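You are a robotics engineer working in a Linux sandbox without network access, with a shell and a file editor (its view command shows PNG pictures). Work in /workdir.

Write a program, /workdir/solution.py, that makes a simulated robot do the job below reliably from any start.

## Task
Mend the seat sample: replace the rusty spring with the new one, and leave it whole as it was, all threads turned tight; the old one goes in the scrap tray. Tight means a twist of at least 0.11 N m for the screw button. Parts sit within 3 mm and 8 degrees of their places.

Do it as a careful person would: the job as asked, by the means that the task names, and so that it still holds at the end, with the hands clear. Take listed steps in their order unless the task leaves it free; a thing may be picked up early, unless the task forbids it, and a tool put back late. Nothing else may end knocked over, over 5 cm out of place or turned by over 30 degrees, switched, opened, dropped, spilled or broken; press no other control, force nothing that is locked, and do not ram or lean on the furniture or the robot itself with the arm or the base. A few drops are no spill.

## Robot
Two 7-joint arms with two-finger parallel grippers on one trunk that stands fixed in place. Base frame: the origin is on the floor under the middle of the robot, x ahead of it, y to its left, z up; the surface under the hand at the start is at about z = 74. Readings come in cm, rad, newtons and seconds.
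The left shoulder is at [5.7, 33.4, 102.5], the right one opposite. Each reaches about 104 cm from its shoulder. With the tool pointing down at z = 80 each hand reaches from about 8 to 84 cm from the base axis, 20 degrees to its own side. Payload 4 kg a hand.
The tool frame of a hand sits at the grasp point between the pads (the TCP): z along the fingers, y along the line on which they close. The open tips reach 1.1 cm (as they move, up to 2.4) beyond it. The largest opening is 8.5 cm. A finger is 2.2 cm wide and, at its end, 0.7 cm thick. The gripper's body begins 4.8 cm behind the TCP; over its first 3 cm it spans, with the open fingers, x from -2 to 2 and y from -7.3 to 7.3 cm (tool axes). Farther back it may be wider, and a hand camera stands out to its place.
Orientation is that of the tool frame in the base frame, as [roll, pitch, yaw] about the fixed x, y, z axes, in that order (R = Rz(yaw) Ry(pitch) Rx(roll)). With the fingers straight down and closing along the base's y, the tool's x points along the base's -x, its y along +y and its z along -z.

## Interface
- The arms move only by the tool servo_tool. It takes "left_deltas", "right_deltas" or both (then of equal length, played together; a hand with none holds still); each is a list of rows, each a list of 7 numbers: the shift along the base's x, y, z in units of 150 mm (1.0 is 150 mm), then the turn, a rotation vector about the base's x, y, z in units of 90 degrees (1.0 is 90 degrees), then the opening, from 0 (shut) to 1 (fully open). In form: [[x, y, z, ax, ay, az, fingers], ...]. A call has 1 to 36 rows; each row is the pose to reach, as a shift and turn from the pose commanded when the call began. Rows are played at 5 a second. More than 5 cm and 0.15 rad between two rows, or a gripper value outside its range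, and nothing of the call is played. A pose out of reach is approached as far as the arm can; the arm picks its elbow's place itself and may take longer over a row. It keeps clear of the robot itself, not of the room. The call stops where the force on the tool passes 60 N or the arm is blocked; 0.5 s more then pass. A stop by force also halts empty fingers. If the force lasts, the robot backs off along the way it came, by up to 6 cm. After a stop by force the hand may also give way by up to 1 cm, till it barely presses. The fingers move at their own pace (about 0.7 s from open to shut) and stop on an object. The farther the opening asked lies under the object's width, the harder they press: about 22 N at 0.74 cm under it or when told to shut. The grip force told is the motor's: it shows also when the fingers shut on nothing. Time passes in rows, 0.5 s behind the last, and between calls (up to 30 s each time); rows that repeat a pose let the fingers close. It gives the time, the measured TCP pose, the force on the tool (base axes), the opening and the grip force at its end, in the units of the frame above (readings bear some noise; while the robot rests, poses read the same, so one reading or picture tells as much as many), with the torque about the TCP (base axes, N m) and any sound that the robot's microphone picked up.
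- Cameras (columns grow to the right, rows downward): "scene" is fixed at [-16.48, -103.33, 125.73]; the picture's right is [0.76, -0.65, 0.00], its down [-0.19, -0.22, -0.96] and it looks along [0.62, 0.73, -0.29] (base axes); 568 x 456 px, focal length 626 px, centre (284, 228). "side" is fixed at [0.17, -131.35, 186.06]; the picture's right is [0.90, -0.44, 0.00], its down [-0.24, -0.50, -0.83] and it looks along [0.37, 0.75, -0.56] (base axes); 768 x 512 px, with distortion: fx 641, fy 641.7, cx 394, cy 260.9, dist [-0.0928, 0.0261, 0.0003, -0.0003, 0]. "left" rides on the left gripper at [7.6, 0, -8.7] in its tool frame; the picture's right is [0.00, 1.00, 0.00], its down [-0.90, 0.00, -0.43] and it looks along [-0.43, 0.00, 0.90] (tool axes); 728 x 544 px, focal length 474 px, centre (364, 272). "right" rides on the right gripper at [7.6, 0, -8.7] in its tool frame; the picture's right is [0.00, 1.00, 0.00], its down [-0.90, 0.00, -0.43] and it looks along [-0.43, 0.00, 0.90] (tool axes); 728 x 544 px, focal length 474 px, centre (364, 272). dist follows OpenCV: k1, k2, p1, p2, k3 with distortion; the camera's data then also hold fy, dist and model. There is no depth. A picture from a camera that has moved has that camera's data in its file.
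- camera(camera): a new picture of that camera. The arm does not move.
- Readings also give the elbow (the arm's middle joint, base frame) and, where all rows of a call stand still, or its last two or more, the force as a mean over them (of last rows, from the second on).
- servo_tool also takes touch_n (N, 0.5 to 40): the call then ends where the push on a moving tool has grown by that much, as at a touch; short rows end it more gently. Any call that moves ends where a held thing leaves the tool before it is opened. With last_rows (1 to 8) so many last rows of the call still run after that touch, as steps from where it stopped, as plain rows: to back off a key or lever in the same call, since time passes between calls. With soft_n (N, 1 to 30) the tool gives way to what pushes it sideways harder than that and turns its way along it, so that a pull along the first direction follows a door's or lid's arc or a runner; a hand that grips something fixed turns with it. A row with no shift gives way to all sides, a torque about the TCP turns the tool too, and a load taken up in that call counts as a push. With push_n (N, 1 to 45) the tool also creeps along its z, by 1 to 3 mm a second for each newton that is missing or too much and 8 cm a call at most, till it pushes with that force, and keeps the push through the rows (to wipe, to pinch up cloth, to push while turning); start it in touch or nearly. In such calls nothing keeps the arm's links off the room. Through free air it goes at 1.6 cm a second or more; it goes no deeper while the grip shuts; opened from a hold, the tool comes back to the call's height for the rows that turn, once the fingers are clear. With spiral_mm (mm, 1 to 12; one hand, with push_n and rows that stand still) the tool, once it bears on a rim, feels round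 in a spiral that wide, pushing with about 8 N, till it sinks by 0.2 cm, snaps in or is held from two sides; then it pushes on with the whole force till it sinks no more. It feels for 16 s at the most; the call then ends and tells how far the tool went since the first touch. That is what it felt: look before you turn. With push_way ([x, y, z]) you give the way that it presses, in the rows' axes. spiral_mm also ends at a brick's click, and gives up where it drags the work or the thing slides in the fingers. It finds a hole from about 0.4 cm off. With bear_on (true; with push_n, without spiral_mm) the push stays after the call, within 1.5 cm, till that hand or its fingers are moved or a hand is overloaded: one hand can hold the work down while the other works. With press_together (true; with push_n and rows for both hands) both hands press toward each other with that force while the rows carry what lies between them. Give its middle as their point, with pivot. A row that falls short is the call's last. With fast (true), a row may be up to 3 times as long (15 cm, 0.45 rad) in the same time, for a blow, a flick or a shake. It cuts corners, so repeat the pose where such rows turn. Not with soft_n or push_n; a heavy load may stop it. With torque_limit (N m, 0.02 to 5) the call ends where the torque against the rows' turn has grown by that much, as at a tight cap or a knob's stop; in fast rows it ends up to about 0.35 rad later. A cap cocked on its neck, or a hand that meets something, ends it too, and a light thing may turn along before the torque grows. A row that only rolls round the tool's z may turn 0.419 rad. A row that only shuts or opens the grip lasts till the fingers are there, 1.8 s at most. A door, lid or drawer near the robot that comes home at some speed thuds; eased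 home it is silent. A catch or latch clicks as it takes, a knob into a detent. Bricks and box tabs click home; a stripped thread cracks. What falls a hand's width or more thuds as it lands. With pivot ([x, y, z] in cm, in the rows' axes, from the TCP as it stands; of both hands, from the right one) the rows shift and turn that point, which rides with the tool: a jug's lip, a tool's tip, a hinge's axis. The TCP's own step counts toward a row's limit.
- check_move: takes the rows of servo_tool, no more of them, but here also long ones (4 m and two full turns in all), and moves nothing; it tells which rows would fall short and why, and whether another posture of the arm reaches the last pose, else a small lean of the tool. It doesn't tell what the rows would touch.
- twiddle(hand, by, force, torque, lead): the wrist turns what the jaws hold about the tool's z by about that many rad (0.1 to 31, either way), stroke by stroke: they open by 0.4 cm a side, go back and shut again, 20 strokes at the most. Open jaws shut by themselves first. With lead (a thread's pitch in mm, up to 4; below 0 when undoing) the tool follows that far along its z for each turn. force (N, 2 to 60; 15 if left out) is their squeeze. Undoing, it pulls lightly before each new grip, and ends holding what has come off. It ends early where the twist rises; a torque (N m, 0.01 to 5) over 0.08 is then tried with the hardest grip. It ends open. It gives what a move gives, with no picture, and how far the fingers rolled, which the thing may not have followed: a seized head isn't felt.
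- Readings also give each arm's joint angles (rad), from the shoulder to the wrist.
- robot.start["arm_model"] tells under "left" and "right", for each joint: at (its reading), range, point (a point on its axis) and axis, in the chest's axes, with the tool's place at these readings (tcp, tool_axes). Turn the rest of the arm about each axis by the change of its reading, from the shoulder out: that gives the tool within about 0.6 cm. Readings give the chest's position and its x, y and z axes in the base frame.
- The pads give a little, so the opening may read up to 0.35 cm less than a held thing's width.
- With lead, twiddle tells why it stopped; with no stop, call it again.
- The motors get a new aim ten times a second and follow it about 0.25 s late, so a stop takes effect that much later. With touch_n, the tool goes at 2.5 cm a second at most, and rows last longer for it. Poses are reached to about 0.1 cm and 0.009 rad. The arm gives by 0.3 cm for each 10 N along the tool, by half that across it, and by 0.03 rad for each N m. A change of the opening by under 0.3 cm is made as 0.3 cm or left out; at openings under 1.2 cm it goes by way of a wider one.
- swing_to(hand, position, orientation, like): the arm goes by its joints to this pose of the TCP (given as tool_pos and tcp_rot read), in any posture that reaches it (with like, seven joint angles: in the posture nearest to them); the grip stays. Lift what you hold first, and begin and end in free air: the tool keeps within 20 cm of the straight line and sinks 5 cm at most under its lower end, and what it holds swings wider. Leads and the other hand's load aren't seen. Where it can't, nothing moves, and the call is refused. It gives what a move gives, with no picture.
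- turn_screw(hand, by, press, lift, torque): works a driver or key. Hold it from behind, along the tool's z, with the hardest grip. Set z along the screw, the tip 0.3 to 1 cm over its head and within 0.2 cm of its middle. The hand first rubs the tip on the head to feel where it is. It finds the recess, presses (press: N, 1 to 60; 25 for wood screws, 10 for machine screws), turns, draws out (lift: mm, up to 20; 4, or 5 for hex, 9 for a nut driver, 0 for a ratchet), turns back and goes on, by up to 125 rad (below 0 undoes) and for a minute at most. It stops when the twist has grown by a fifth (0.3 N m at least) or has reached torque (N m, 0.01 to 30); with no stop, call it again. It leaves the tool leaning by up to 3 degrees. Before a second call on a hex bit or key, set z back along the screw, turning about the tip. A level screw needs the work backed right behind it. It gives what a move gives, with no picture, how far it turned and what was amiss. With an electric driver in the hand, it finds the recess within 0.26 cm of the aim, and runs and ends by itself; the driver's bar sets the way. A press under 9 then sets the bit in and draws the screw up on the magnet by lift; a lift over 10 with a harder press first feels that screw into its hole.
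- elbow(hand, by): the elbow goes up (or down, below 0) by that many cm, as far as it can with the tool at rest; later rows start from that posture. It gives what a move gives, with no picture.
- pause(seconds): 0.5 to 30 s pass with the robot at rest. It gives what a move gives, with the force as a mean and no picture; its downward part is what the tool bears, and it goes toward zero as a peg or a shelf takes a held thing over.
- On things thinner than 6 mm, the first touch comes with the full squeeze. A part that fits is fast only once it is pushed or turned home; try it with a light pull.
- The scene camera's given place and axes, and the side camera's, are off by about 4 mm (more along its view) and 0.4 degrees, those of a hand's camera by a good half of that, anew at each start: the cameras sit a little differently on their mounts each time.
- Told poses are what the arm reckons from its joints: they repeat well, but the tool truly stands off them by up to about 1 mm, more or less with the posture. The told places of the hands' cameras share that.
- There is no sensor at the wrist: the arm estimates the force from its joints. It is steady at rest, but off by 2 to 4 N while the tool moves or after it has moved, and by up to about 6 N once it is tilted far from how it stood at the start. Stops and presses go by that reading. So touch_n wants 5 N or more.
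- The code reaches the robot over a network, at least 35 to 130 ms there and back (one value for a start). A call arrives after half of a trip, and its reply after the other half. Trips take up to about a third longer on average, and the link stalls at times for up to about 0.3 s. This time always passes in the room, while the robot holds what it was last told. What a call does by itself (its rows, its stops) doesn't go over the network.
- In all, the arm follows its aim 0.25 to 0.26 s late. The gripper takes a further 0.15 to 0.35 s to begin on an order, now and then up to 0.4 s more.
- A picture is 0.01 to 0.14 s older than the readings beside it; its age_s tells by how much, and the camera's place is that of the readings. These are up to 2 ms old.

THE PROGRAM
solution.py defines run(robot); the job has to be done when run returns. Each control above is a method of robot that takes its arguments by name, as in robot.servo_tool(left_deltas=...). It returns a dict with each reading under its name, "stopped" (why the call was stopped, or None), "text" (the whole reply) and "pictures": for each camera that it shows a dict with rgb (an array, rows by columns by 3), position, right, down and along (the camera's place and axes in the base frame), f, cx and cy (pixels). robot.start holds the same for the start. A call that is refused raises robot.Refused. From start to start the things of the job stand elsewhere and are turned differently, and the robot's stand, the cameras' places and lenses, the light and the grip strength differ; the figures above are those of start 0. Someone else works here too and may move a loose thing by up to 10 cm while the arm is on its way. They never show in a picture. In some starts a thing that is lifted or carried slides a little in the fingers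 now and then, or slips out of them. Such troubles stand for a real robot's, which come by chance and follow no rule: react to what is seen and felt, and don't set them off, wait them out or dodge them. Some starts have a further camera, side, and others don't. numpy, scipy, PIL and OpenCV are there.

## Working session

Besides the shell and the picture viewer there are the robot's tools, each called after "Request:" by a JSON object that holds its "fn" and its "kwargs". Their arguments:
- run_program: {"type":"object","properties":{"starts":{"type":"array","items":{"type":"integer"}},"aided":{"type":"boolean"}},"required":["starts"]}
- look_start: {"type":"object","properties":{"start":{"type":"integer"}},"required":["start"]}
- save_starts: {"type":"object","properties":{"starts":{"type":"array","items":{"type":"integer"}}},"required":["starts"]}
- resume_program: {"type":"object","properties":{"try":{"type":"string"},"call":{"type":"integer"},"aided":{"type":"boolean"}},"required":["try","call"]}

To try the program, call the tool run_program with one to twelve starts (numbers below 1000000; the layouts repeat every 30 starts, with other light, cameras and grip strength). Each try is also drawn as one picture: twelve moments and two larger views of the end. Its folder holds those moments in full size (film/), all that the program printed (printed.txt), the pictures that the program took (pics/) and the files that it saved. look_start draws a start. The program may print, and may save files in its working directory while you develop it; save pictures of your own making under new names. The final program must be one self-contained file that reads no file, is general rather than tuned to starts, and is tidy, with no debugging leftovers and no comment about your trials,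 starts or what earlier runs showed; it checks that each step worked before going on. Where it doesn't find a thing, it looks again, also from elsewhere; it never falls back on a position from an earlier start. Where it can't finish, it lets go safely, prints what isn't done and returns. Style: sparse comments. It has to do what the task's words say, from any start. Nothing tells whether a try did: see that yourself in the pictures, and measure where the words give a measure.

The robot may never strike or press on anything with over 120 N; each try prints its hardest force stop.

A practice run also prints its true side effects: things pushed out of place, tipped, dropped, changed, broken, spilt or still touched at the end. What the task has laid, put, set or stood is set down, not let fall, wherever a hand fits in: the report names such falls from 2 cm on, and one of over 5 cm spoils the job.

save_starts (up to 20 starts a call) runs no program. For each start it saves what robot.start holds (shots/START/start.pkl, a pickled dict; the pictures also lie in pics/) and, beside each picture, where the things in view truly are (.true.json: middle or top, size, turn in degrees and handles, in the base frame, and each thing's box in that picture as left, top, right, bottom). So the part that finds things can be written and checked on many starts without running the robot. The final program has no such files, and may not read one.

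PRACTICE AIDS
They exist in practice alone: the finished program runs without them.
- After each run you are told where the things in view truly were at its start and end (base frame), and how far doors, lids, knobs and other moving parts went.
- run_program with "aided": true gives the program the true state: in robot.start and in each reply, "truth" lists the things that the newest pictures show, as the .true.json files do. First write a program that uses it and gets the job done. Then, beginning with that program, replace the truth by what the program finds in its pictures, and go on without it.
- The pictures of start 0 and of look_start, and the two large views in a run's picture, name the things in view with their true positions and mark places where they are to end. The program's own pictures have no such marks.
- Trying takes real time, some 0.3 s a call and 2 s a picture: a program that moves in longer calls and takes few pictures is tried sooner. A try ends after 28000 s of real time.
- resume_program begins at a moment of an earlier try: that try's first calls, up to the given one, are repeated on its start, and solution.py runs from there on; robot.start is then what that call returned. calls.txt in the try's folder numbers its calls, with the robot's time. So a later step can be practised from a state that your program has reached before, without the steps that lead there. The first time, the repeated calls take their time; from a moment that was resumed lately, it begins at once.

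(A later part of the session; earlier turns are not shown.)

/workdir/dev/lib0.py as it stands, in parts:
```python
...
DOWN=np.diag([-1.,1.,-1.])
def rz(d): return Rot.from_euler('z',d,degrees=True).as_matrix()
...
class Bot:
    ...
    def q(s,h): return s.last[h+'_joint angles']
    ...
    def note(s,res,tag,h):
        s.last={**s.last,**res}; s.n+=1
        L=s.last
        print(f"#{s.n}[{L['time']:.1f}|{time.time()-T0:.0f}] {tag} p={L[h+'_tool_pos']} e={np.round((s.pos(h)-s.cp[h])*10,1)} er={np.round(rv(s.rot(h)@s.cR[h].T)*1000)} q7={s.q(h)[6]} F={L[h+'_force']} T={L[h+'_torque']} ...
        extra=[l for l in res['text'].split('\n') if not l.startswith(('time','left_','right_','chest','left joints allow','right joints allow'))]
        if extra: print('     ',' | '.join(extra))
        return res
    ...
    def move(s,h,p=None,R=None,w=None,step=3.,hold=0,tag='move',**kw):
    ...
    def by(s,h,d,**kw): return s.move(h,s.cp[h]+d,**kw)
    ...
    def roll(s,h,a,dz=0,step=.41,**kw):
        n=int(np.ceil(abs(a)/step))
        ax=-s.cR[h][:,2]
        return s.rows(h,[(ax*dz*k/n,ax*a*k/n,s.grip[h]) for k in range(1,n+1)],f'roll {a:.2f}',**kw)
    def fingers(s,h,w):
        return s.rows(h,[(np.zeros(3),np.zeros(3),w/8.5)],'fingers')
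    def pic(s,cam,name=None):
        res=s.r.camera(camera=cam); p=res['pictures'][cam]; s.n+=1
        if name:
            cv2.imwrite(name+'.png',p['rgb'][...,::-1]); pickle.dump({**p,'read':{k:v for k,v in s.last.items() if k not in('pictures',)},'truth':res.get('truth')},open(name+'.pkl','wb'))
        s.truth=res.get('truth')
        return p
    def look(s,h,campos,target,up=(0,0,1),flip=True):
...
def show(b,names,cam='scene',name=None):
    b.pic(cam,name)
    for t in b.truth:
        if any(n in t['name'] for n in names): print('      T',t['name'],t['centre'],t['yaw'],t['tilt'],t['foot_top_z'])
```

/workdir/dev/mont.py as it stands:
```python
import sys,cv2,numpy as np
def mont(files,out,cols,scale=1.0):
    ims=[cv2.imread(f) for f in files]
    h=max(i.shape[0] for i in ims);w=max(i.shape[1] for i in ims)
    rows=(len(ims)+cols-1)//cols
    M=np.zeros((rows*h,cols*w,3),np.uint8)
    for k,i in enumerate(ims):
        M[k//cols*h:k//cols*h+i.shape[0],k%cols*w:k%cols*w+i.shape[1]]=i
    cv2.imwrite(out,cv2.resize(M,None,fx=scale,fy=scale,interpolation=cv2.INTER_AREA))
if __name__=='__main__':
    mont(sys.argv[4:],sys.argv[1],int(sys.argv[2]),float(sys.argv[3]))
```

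View /workdir/runs/007_start0/film.png

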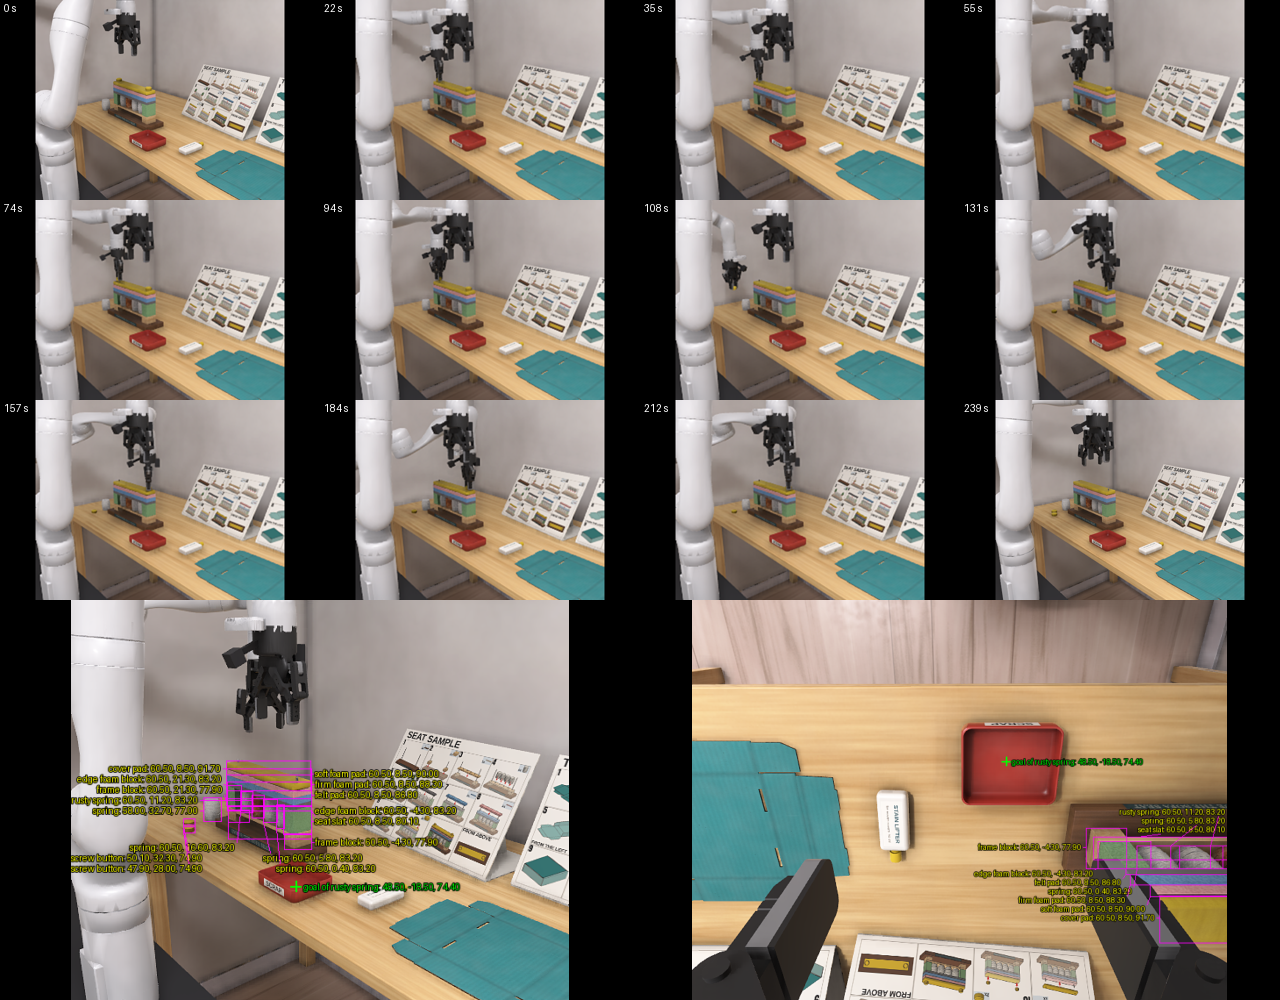

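View /tmp/m1.png

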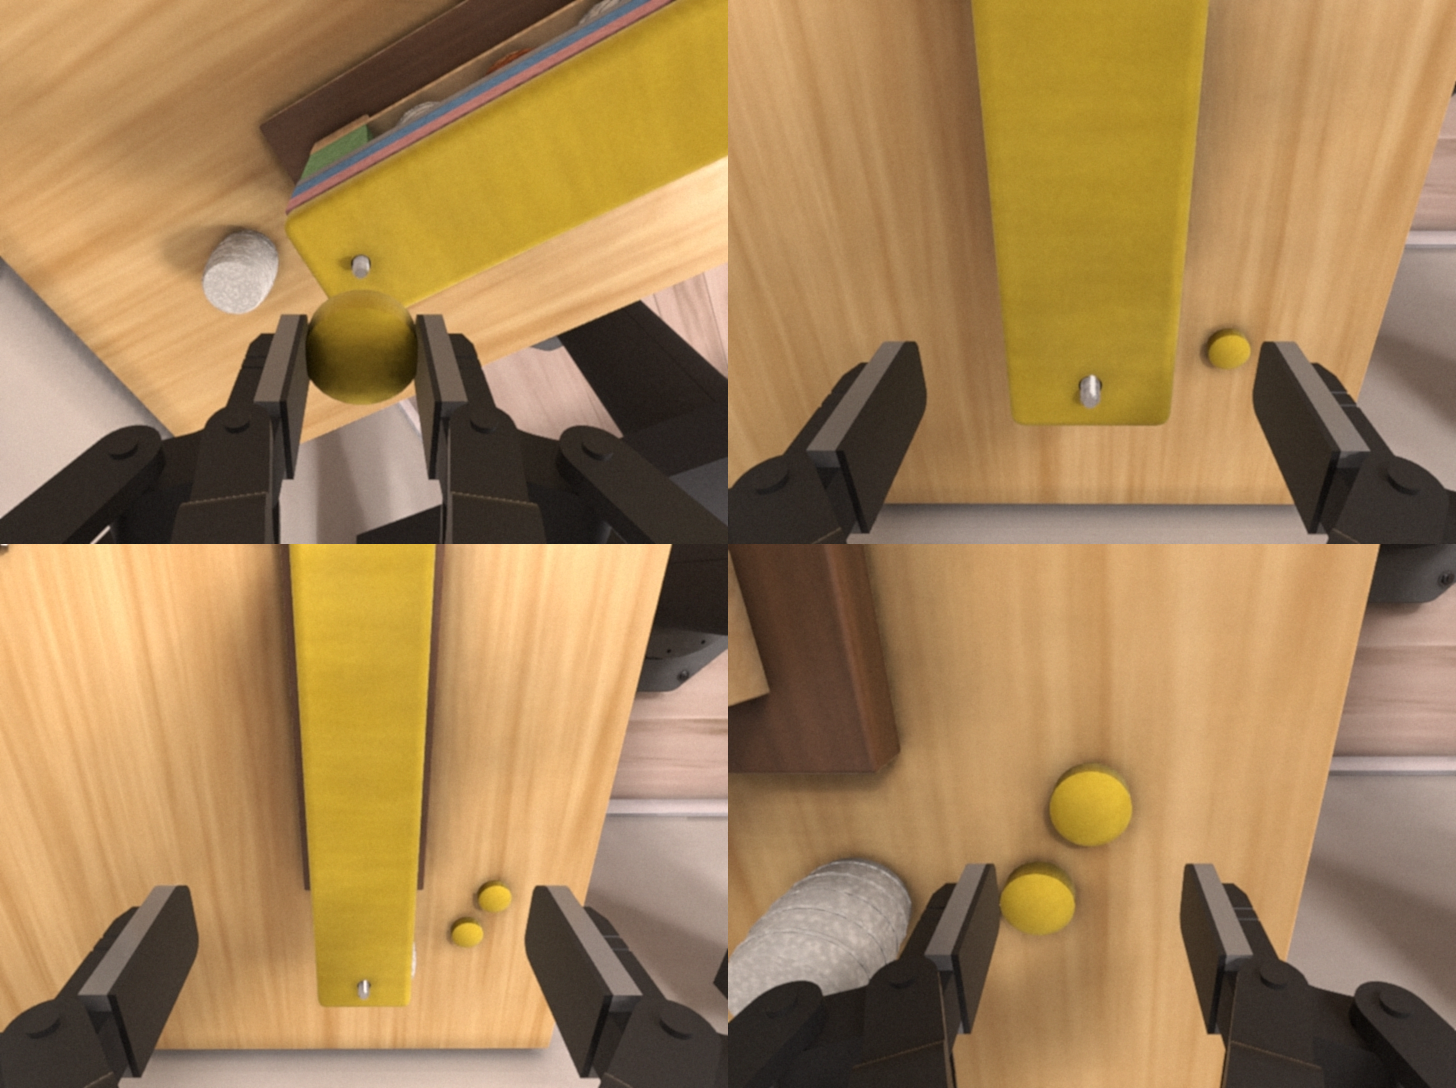

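```bash
cd /workdir
python3 - <<'E'
s=open('dev/lib0.py').read()
s=s.replace("'left joints allow'","'hardest','stops so far','left joints allow'").replace("q7={s.q(h)[6]}","q7={s.q(h)[6]} el={L[h+'_elbow'][1]}").replace("res.get('stopped') or ''","'STOP' if res.get('stopped') else ''").replace("' | '.join(extra))","' | '.join(extra)[:200])")
s=s.replace("    def pic(s","    def elbow(s,h,by=30): return s.note(s.r.elbow(hand=h,by=by),'elbow',h)\n    def pic(s")
open('dev/lib0.py','w').write(s)
E
cat > dev/e5.py <<'E'
def run(robot):
    b=Bot(robot); h='left'
    R=rz(90)@DOWN
    b.elbow(h)
    b.move(h,[60.5,8.5,104],R)
    b.move(h,[60.5,8.5,93.1],w=7)
    b.fingers(h,4.5); b.pic(h,'p0')
    b.move(h,[60.5,8.5,94.5],step=.5,hold=2)
    b.move(h,[60.5,8.5,97.5],step=1,hold=2); b.pic(h,'p1')
    show(b,['pad'])
    p,Rr=b.look('right',np.array([51,-14,96.5]),(60.5,-4.3,92))
    b.move('right',[40,-20,104]); b.move('right',[40,-20,100],Rr)
    p,Rr=b.look('right',np.array([45,-19,96.5]),(60.5,-4.3,90))
    b.move('right',p,Rr); b.pic('right','r0')
    for dx,dy,a in [(0,0,0),(.1,0,0),(0,.1,0),(.2,0,0),(0,.2,0),(.3,0,0),(0,.3,0),(0,0,.5),(0,0,1),(.4,0,0)]:
        b.move(h,[60.5+dx,8.5+dy,96.6],rz(a)@R,tag=f'OFF {dx} {dy} {a}')
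        b.move(h,[60.5+dx,8.5+dy,94.0],step=.15,touch_n=7)
        show(b,['cover'],'right',f't_{dx}_{dy}_{a}')
        b.by(h,[0,0,96.6-b.cp[h][2]],step=1)
    b.move(h,[60.5,8.5,98],R); b.pic(h,'p2')
E
cat dev/lib0.py dev/e5.py > solution.py; tail -3 runs/007_start0/calls.txt
```

```text
86 236.6 s servo_tool
87 238.7 s servo_tool
88 238.8 s camera
```

Request:
{"fn": "resume_program", "kwargs": {"try": "007_start0", "call": 87, "aided": true}}

```text
start 0: the program ran to its end; ended at 311 s after 55 calls; force stops 0; side effects: seat cover is still touched; picture: runs/008_start0/film.png
truly, at the start (base frame, cm): frame block middle [60.5, 21.3, 77.9], turned -90.0 degrees; frame block middle [60.5, -4.3, 77.9], turned -90.0 degrees; seat slat middle [60.5, 8.5, 80.1], turned -90.0 degrees; spring middle [60.5, 16.6, 83.2], turned -90.0 degrees; spring middle [58.0, 32.7, 77.0], turned 35.0 degrees; spring middle [60.5, 5.8, 83.2], turned -90.0 degrees; spring middle [60.5, 0.4, 83.2], turned -90.0 degrees; edge foam block middle [60.5, 21.3, 83.2], turned -90.0 degrees; edge foam block middle [60.5, -4.3, 83.2], turned -90.0 degrees; felt pad middle [60.5, 8.5, 86.8], turned -90.0 degrees; firm foam pad middle [60.5, 8.5, 88.3], turned -90.0 degrees; soft foam pad middle [60.5, 8.5, 90.0], turned -90.0 degrees; cover pad middle [60.5, 8.5, 91.7], turned -90.0 degrees; screw button middle [60.5, 21.3, 93.4], turned -90.0 degrees; screw button middle [60.5, -4.3, 93.4], turned -90.0 degrees; rusty spring middle [60.5, 11.2, 83.2], turned -90.0 degrees
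truly, at the end (base frame, cm): frame block middle [60.5, 21.3, 77.9], turned -90.0 degrees; frame block middle [60.5, -4.3, 77.9], turned -90.0 degrees; seat slat middle [60.5, 8.5, 80.1], turned -90.0 degrees; spring middle [60.5, 16.6, 83.2], turned -90.0 degrees; spring middle [58.0, 32.7, 77.0], turned 35.0 degrees; spring middle [60.5, 5.8, 83.2], turned -90.0 degrees; spring middle [60.5, 0.4, 83.2], turned -90.0 degrees; edge foam block middle [60.5, 21.3, 83.2], turned -90.0 degrees; edge foam block middle [60.5, -4.3, 83.2], turned -90.0 degrees; felt pad middle [60.5, 8.5, 86.8], turned -90.0 degrees; firm foam pad middle [60.5, 8.5, 88.3], turned -90.0 degrees; soft foam pad middle [60.5, 8.5, 90.0], turned -90.0 degrees; cover pad middle [60.5, 8.6, 96.6], turned -90.0 degrees; screw button middle [50.1, 32.3, 74.9], turned 131.0 degrees; screw button middle [47.9, 28.0, 74.9], turned 120.0 degrees; rusty spring middle [60.5, 11.2, 83.2], turned -90.0 degrees
```

```bash
cd /workdir; cat runs/008*/log.txt | grep -v 'stopped in row'| sed 's/T=\[[^]]*\]//; s/q7=[^ ]*//' | cut -c1-170
```

```text
#1[240.8|281] elbow p=[60.49, 8.52, 103.97] e=[-0.4  0.3  0. ] er=[-3. -3. -0.]  el=25.7 F=[-0.1, -0.8, -1.0]  w=8.53 gf=0.0 
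      left hand out of reach, approached as far as the arm can: row 1
#2[241.6|281] move p=[60.48, 8.52, 103.98] e=[-0.2  0.2 -0.2] er=[-3. -7. -0.]  el=25.93 F=[-0.5, -0.7, -1.0]  w=8.53 gf=0.1 
#3[242.9|282] move p=[60.47, 8.52, 93.21] e=[-0.3  0.2  1.1] er=[-1. -7. -0.]  el=26.5 F=[0.4, -0.3, 0.5]  w=7.03 gf=0.1 
#4[244.1|284] fingers p=[60.48, 8.54, 93.12] e=[-0.2  0.4  0.2] er=[-1. -7.  2.]  el=26.5 F=[1.3, 0.4, -0.5]  w=5.48 gf=19.3 
#6[245.8|286] move p=[60.48, 8.54, 94.51] e=[-0.2  0.4  0.1] er=[-3. -7. -0.]  el=26.5 F=[0.5, 0.2, -1.9]  w=5.48 gf=19.1 
#7[247.4|287] move p=[60.47, 8.5, 97.51] e=[-0.3  0.   0.1] er=[-3. -7. -0.]  el=26.41 F=[0.1, 0.1, -1.0]  w=5.48 gf=19.7 
      T felt pad [60.5, 8.5, 86.8] -90.0 0 [86.2, 87.4]
      T firm foam pad [60.5, 8.5, 88.3] -90.0 0 [87.4, 89.2]
      T soft foam pad [60.5, 8.5, 90.0] -90.0 0 [89.2, 90.8]
      T cover pad [60.5, 8.5, 96.1] -90.0 0 [95.2, 97.0]
#10[248.9|290] move p=[40.03, -19.98, 103.96] e=[ 0.3  0.2 -0.4] er=[-1.  2. -0.]  el=-33.5 F=[1.0, -0.1, 0.6]  w=8.53 gf=0.0 
#11[253.5|293] move p=[40.03, -19.99, 100.07] e=[0.3 0.1 0.7] er=[4. 1. 4.]  el=-62.41 F=[1.5, -0.1, 0.8]  w=8.53 gf=0.0 
#12[255.2|294] move p=[53.39, -11.01, 96.21] e=[ 0.1  0.4 -0.3] er=[3. 5. 5.]  el=-52.49 F=[-0.2, -1.1, 2.0]  w=8.53 gf=0.1 
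#14[256.1|296] OFF 0 0 0 p=[60.49, 8.54, 96.66] e=[-0.1  0.4  0.6] er=[-1. -7. -0.]  el=26.5 F=[0.4, -0.5, -0.3]  w=5.48 gf=19.3 
#15[260.3|299] move p=[60.44, 8.54, 94.03] e=[-0.6  0.4  0.3] er=[-1. -7. -0.]  el=26.5 F=[0.2, 0.1, 0.2]  w=5.48 gf=19.2 
      T cover pad [60.4, 8.5, 92.6] -90.0 0 [91.7, 93.5]
#17[261.6|301] move p=[60.47, 8.55, 96.67] e=[-0.3  0.5  0.7] er=[-3. -7. -0.]  el=26.48 F=[0.8, -1.6, -0.2]  w=5.48 gf=19.2 
#18[262.4|301] OFF 0.1 0 0 p=[60.57, 8.48, 96.62] e=[-0.3 -0.2  0.2] er=[-3. -7. -0.]  el=26.38 F=[1.4, -1.4, 0.1]  w=5.48 gf=18.7 
#19[266.8|306] move p=[60.6, 8.48, 94.52] e=[ 0.  -0.2  5.2] er=[-3. -7. -0.]  el=26.4 F=[0.1, -1.3, 0.5]  w=5.48 gf=19.2 STOP
      T cover pad [60.6, 8.5, 93.1] -90.0 0 [92.2, 94.0]
#21[268.1|308] move p=[60.57, 8.51, 96.56] e=[-0.3  0.3 -0.4] er=[0. 0. 0.]  el=26.37 F=[0.3, -1.6, -0.5]  w=5.48 gf=19.2 
#22[268.8|309] OFF 0 0.1 0 p=[60.44, 8.63, 96.54] e=[-0.6  0.3 -0.6] er=[ 2.  0. -0.]  el=26.3 F=[0.0, -0.4, -1.3]  w=5.48 gf=19.5 
#23[273.0|313] move p=[60.52, 8.6, 94.0] e=[0.2 0.  0. ] er=[4. 0. 2.]  el=26.29 F=[0.9, -1.1, 0.3]  w=5.48 gf=19.3 
      T cover pad [60.5, 8.6, 92.6] -90.0 0 [91.6, 93.6]
#25[274.3|315] move p=[60.48, 8.61, 96.63] e=[-0.2  0.1  0.3] er=[ 2.  0. -0.]  el=26.29 F=[-0.4, -0.4, -1.6]  w=5.48 gf=18.9 
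#26[275.1|316] OFF 0.2 0 0 p=[60.69, 8.58, 96.54] e=[-0.1  0.8 -0.6] er=[ 4.  0. -0.]  el=26.22 F=[-0.5, -0.7, -1.7]  w=5.48 gf=19.0 
#27[279.4|322] move p=[60.63, 8.54, 94.52] e=[-0.7  0.4  5.2] er=[-3. -2.  2.]  el=26.39 F=[0.4, -1.7, -0.1]  w=5.48 gf=18.9 STOP
      T cover pad [60.6, 8.5, 93.1] -90.0 0 [92.2, 94.0]
#29[280.7|325] move p=[60.67, 8.54, 96.63] e=[0.4 0.  0.3] er=[-0.  0. -2.]  el=26.3 F=[-0.1, -0.5, -1.4]  w=5.48 gf=18.9 
#30[281.4|326] OFF 0 0.2 0 p=[60.51, 8.69, 96.54] e=[ 0.1 -0.1 -0.6] er=[ 2.  4. -5.]  el=26.3 F=[1.0, -0.8, -1.2]  w=5.48 gf=19.4 
#31[285.8|333] move p=[60.57, 8.64, 94.51] e=[ 0.7 -0.6  5.1] er=[-3.  4. -3.]  el=26.41 F=[0.6, -2.2, 0.9]  w=5.48 gf=18.5 STOP
      T cover pad [60.5, 8.6, 93.1] -90.0 0 [92.2, 94.0]
#33[287.0|336] move p=[60.59, 8.7, 96.62] e=[0.2 0.6 0.2] er=[ 3. -2.  0.]  el=26.3 F=[-1.0, -0.8, -1.5]  w=5.48 gf=19.0 
#34[287.8|337] OFF 0.3 0 0 p=[60.75, 8.53, 96.55] e=[-0.5  0.3 -0.5] er=[ 9. -4. -5.]  el=26.0 F=[0.4, -0.7, -1.0]  w=5.48 gf=19.5 
#35[290.5|340] move p=[60.77, 8.54, 95.7] e=[-0.3  0.4 17. ] er=[-0. -4. -5.]  el=26.32 F=[-0.3, -1.3, 1.0]  w=5.48 gf=19.1 STOP
      T cover pad [60.8, 8.5, 94.3] -90.0 0 [93.4, 95.2]
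#37[291.3|342] move p=[60.81, 8.55, 96.68] e=[0.4 0.1 0.8] er=[2. 3. 0.]  el=26.1 F=[1.0, -0.9, -0.5]  w=5.48 gf=19.5 
#38[292.1|343] OFF 0 0.3 0 p=[60.52, 8.85, 96.57] e=[ 0.2  0.5 -0.3] er=[3. 2. 4.]  el=26.4 F=[0.3, -1.2, -0.4]  w=5.48 gf=19.3 
#39[294.7|346] move p=[60.53, 8.81, 95.72] e=[ 0.3  0.1 17.2] er=[-0.  2.  4.]  el=26.4 F=[-0.4, -0.1, 1.2]  w=5.48 gf=19.3 STOP
      T cover pad [60.5, 8.8, 94.3] -90.0 0 [93.4, 95.2]
#41[295.6|349] move p=[60.5, 8.81, 96.57] e=[-0.3  0.  -0.3] er=[ 4. -1. -0.]  el=26.3 F=[0.5, -1.2, -2.1]  w=5.48 gf=19.5 
#42[296.4|349] OFF 0 0 0.5 p=[60.5, 8.49, 96.52] e=[ 0.  -0.1 -0.8] er=[ 5.  2. -5.]  el=26.11 F=[0.4, -0.2, -1.5]  w=5.48 gf=18.6 
#43[300.6|353] move p=[60.49, 8.49, 93.92] e=[-0.1 -0.1 -0.8] er=[ 5.  2. -5.]  el=26.12 F=[0.7, 0.5, 0.1]  w=5.48 gf=19.7 
      T cover pad [60.5, 8.5, 92.5] -90.0 0 [91.5, 93.5]
#45[301.9|355] move p=[60.49, 8.49, 96.62] e=[-0.1 -0.1  0.2] er=[ 4.  1. -5.]  el=26.11 F=[0.5, -0.6, -0.3]  w=5.48 gf=19.4 
#46[302.6|356] OFF 0 0 1 p=[60.49, 8.48, 96.57] e=[-0.1 -0.2 -0.3] er=[4. 2. 2.]  el=26.11 F=[0.6, -1.0, -1.1]  w=5.48 gf=19.1 
#47[305.4|359] move p=[60.42, 8.47, 95.63] e=[-0.8 -0.3 16.3] er=[ 7.  2. -1.]  el=26.0 F=[0.2, -0.2, -0.4]  w=5.48 gf=19.1 STOP
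      T cover pad [60.4, 8.5, 94.2] -89.0 1 [93.2, 95.2]
#49[306.2|361] move p=[60.47, 8.45, 96.6] e=[ 0.5 -0.2  0. ] er=[-4. -2.  2.]  el=26.08 F=[-0.4, -0.7, -2.4]  w=5.48 gf=19.4 
#50[307.0|362] OFF 0.4 0 0 p=[60.91, 8.49, 96.59] e=[ 0.1 -0.1 -0.1] er=[-0. -2. -0.]  el=26.12 F=[-0.3, -2.1, -2.4]  w=5.48 gf=19.9 
#51[309.6|366] move p=[61.0, 8.51, 95.72] e=[ 1.   0.1 17.2] er=[-2. -4. -0.]  el=26.18 F=[-1.0, -0.5, -0.4]  w=5.48 gf=19.2 STOP
      T cover pad [61.0, 8.5, 94.3] -90.0 0 [93.4, 95.2]
#53[310.5|368] move p=[60.96, 8.52, 96.5] e=[-0.4  0.1 -1. ] er=[-0. -2.  0.]  el=26.21 F=[0.3, -0.1, -0.4]  w=5.48 gf=19.5 
#54[311.2|369] move p=[60.47, 8.56, 97.99] e=[-0.3  0.6 -0.1] er=[-0. -2. -0.]  el=26.19 F=[1.3, -0.6, -0.3]  w=5.48 gf=18.7 
```

```bash
cd /workdir/runs/008_start0; python3 - <<'E'
import cv2,numpy as np
a=[cv2.imread(f+'.png') for f in ('p1','r0')]
c=[cv2.resize(cv2.imread(f+'.png')[200:472,230:594],None,fx=2,fy=2,interpolation=cv2.INTER_CUBIC) for f in ('r0','t_0.2_0_0')]
cv2.imwrite('/tmp/m1.png',np.vstack([np.hstack(a),np.hstack(c)]))
E
```

```text
(no output)
```

View /tmp/m1.png

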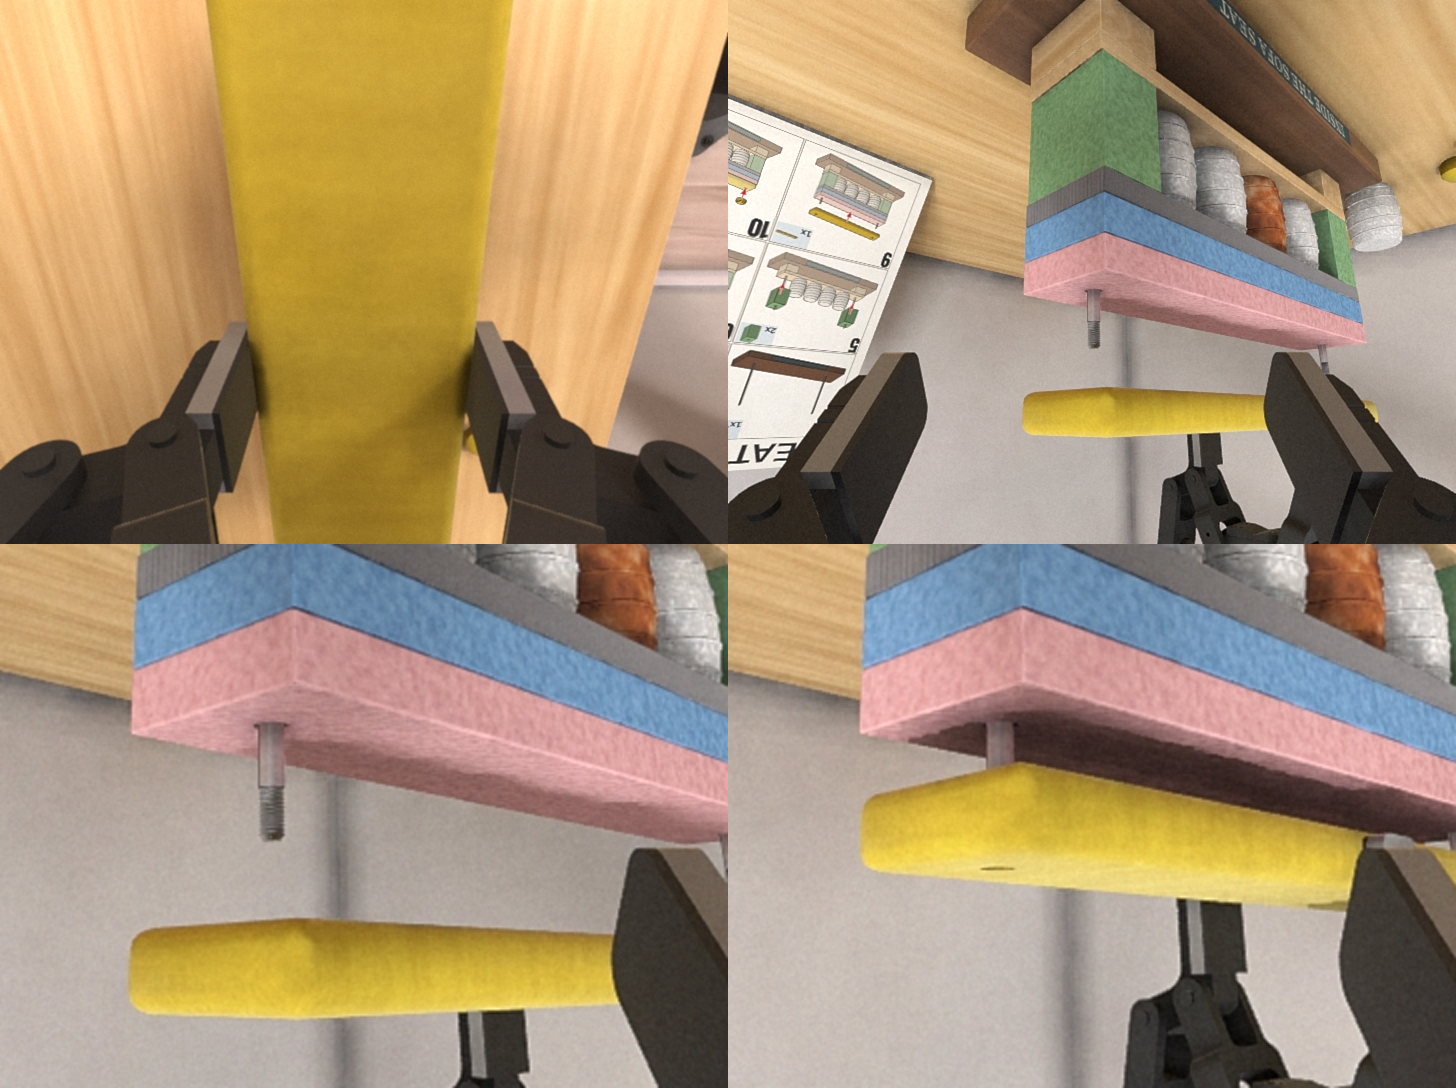

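```bash
cd /workdir
cat > dev/e6.py <<'E'
def wiggle(b,h,r=.12,dz=.3,n=30,yaw=0.008):
    rows=[]
    for k in range(1,n+1):
        a=k*2*np.pi/6; f=min(1,k/6,(n-k)/3)
        rows.append((np.array([r*f*np.cos(a),r*f*np.sin(a),-dz*min(1,k/(n-6))]),np.array([0,0,yaw*f*np.sin(k*2*np.pi/14)]),b.grip[h]))
    b.rows(h,rows+[rows[-1]],'wiggle')
def run(robot):
    b=Bot(robot); h='left'
    b.move(h,[60.5,15.5,104],rz(90)@DOWN)
    b.roll(h,np.pi); b.elbow(h)
    R=rz(270)@DOWN
    b.move(h,[60.5,15.5,104],R); b.pic(h,'v0')
    b.move(h,[60.5,15.5,93.1],w=7); b.pic(h,'v1')
    b.fingers(h,4.0); b.pic(h,'p0')
    b.move(h,[60.5,15.5,97.5],step=.7); b.pic(h,'p1')
    show(b,['cover'])
    for dx,dy,a in [(.13,0,0),(0,.17,0),(-.1,-.1,0),(0,0,.4),(.1,0,-.3)]:
        b.move(h,[60.5+dx,15.5+dy,96.3],rz(a)@R,tag=f'OFF {dx} {dy} {a}')
        b.move(h,[60.5+dx,15.5+dy,94.55],step=.4)
        wiggle(b,h,dz=.5)
        show(b,['cover'],'left',f't_{dx}_{dy}_{a}')
        b.by(h,[0,0,96.3-b.cp[h][2]],step=1)
    for dx,dy,a in [(.13,0,0),(0,.17,0),(0,0,.4)]:
        b.move(h,[60.5+dx,15.5+dy,96.3],rz(a)@R,tag=f'SPI {dx} {dy} {a}')
        b.move(h,[60.5+dx,15.5+dy,94.65],step=.4)
        b.rows(h,[(np.zeros(3),np.zeros(3),b.grip[h])]*2,'spiral',push_n=5,spiral_mm=3)
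        show(b,['cover'],'left',f's_{dx}_{dy}_{a}')
        b.by(h,[0,0,96.3-b.cp[h][2]],step=1)
    z=74
    for i,(top,th) in enumerate([(92.6,1.8),(90.8,1.6),(89.2,1.8),(87.4,1.2)]):
        zg=top-th+.3+2.0
        if i:
            b.move(h,[60.5,15.5,100],R,w=7); b.pic(h,f'over{i}')
            b.move(h,[60.5,15.5,zg]); b.fingers(h,4.0); b.pic(h,f'g{i}')
        b.move(h,[60.5,15.5,97.5],R,step=.7); b.pic(h,f'h{i}')
        b.move(h,[45,15.5,97.5],R)
        b.move(h,[45,15.5,z+2.3+.8]); b.move(h,[45,15.5,z+2.3-.5],touch_n=5,step=.2); b.fingers(h,7)
        z+=th
        b.move(h,[45,15.5,z+9]); b.pic(h,f'park{i}')
        b.move(h,[45,15.5,100])
    show(b,['pad'])
    b.move(h,[60.5,15.5,100],R,w=8.5); b.pic(h,'bare0')
    b.move(h,[60.5,11.2,96],R,w=7); b.pic(h,'bare1')
E
cat dev/lib0.py dev/e6.py > solution.py
```

```text
(no output)
```

Request:
{"fn": "resume_program", "kwargs": {"try": "007_start0", "call": 87, "aided": true}}

```text
start 0: the program ran to its end; ended at 405 s after 108 calls; force stops 0; side effects: none; picture: runs/009_start0/film.png
truly, at the start (base frame, cm): frame block middle [60.5, 21.3, 77.9], turned -90.0 degrees; frame block middle [60.5, -4.3, 77.9], turned -90.0 degrees; seat slat middle [60.5, 8.5, 80.1], turned -90.0 degrees; spring middle [60.5, 16.6, 83.2], turned -90.0 degrees; spring middle [58.0, 32.7, 77.0], turned 35.0 degrees; spring middle [60.5, 5.8, 83.2], turned -90.0 degrees; spring middle [60.5, 0.4, 83.2], turned -90.0 degrees; edge foam block middle [60.5, 21.3, 83.2], turned -90.0 degrees; edge foam block middle [60.5, -4.3, 83.2], turned -90.0 degrees; felt pad middle [60.5, 8.5, 86.8], turned -90.0 degrees; firm foam pad middle [60.5, 8.5, 88.3], turned -90.0 degrees; soft foam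 pad middle [60.5, 8.5, 90.0], turned -90.0 degrees; cover pad middle [60.5, 8.5, 91.7], turned -90.0 degrees; screw button middle [60.5, 21.3, 93.4], turned -90.0 degrees; screw button middle [60.5, -4.3, 93.4], turned -90.0 degrees; rusty spring middle [60.5, 11.2, 83.2], turned -90.0 degrees
truly, at the end (base frame, cm): frame block middle [60.5, 21.3, 77.9], turned -90.0 degrees; frame block middle [60.5, -4.3, 77.9], turned -90.0 degrees; seat slat middle [60.5, 8.5, 80.1], turned -90.0 degrees; spring middle [60.5, 16.6, 83.2], turned -90.0 degrees; spring middle [58.0, 32.7, 77.0], turned 35.0 degrees; spring middle [60.5, 5.8, 83.2], turned -90.0 degrees; spring middle [60.5, 0.4, 83.2], turned -90.0 degrees; edge foam block middle [60.6, 21.4, 83.2], turned -90.0 degrees; edge foam block middle [60.6, -4.3, 83.2], turned -90.0 degrees; felt pad middle [45.0, 8.5, 79.8], turned -90.0 degrees; firm foam pad middle [45.0, 8.6, 78.3], turned -90.0 degrees; soft foam pad middle [44.9, 8.5, 76.6], turned -90.0 degrees; cover pad middle [45.0, 8.5, 74.9], turned -90.0 degrees; screw button middle [50.1, 32.3, 74.9], turned 131.0 degrees; screw button middle [47.9, 28.0, 74.9], turned 120.0 degrees; rusty spring middle [60.5, 11.2, 83.2], turned -90.0 degrees
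```

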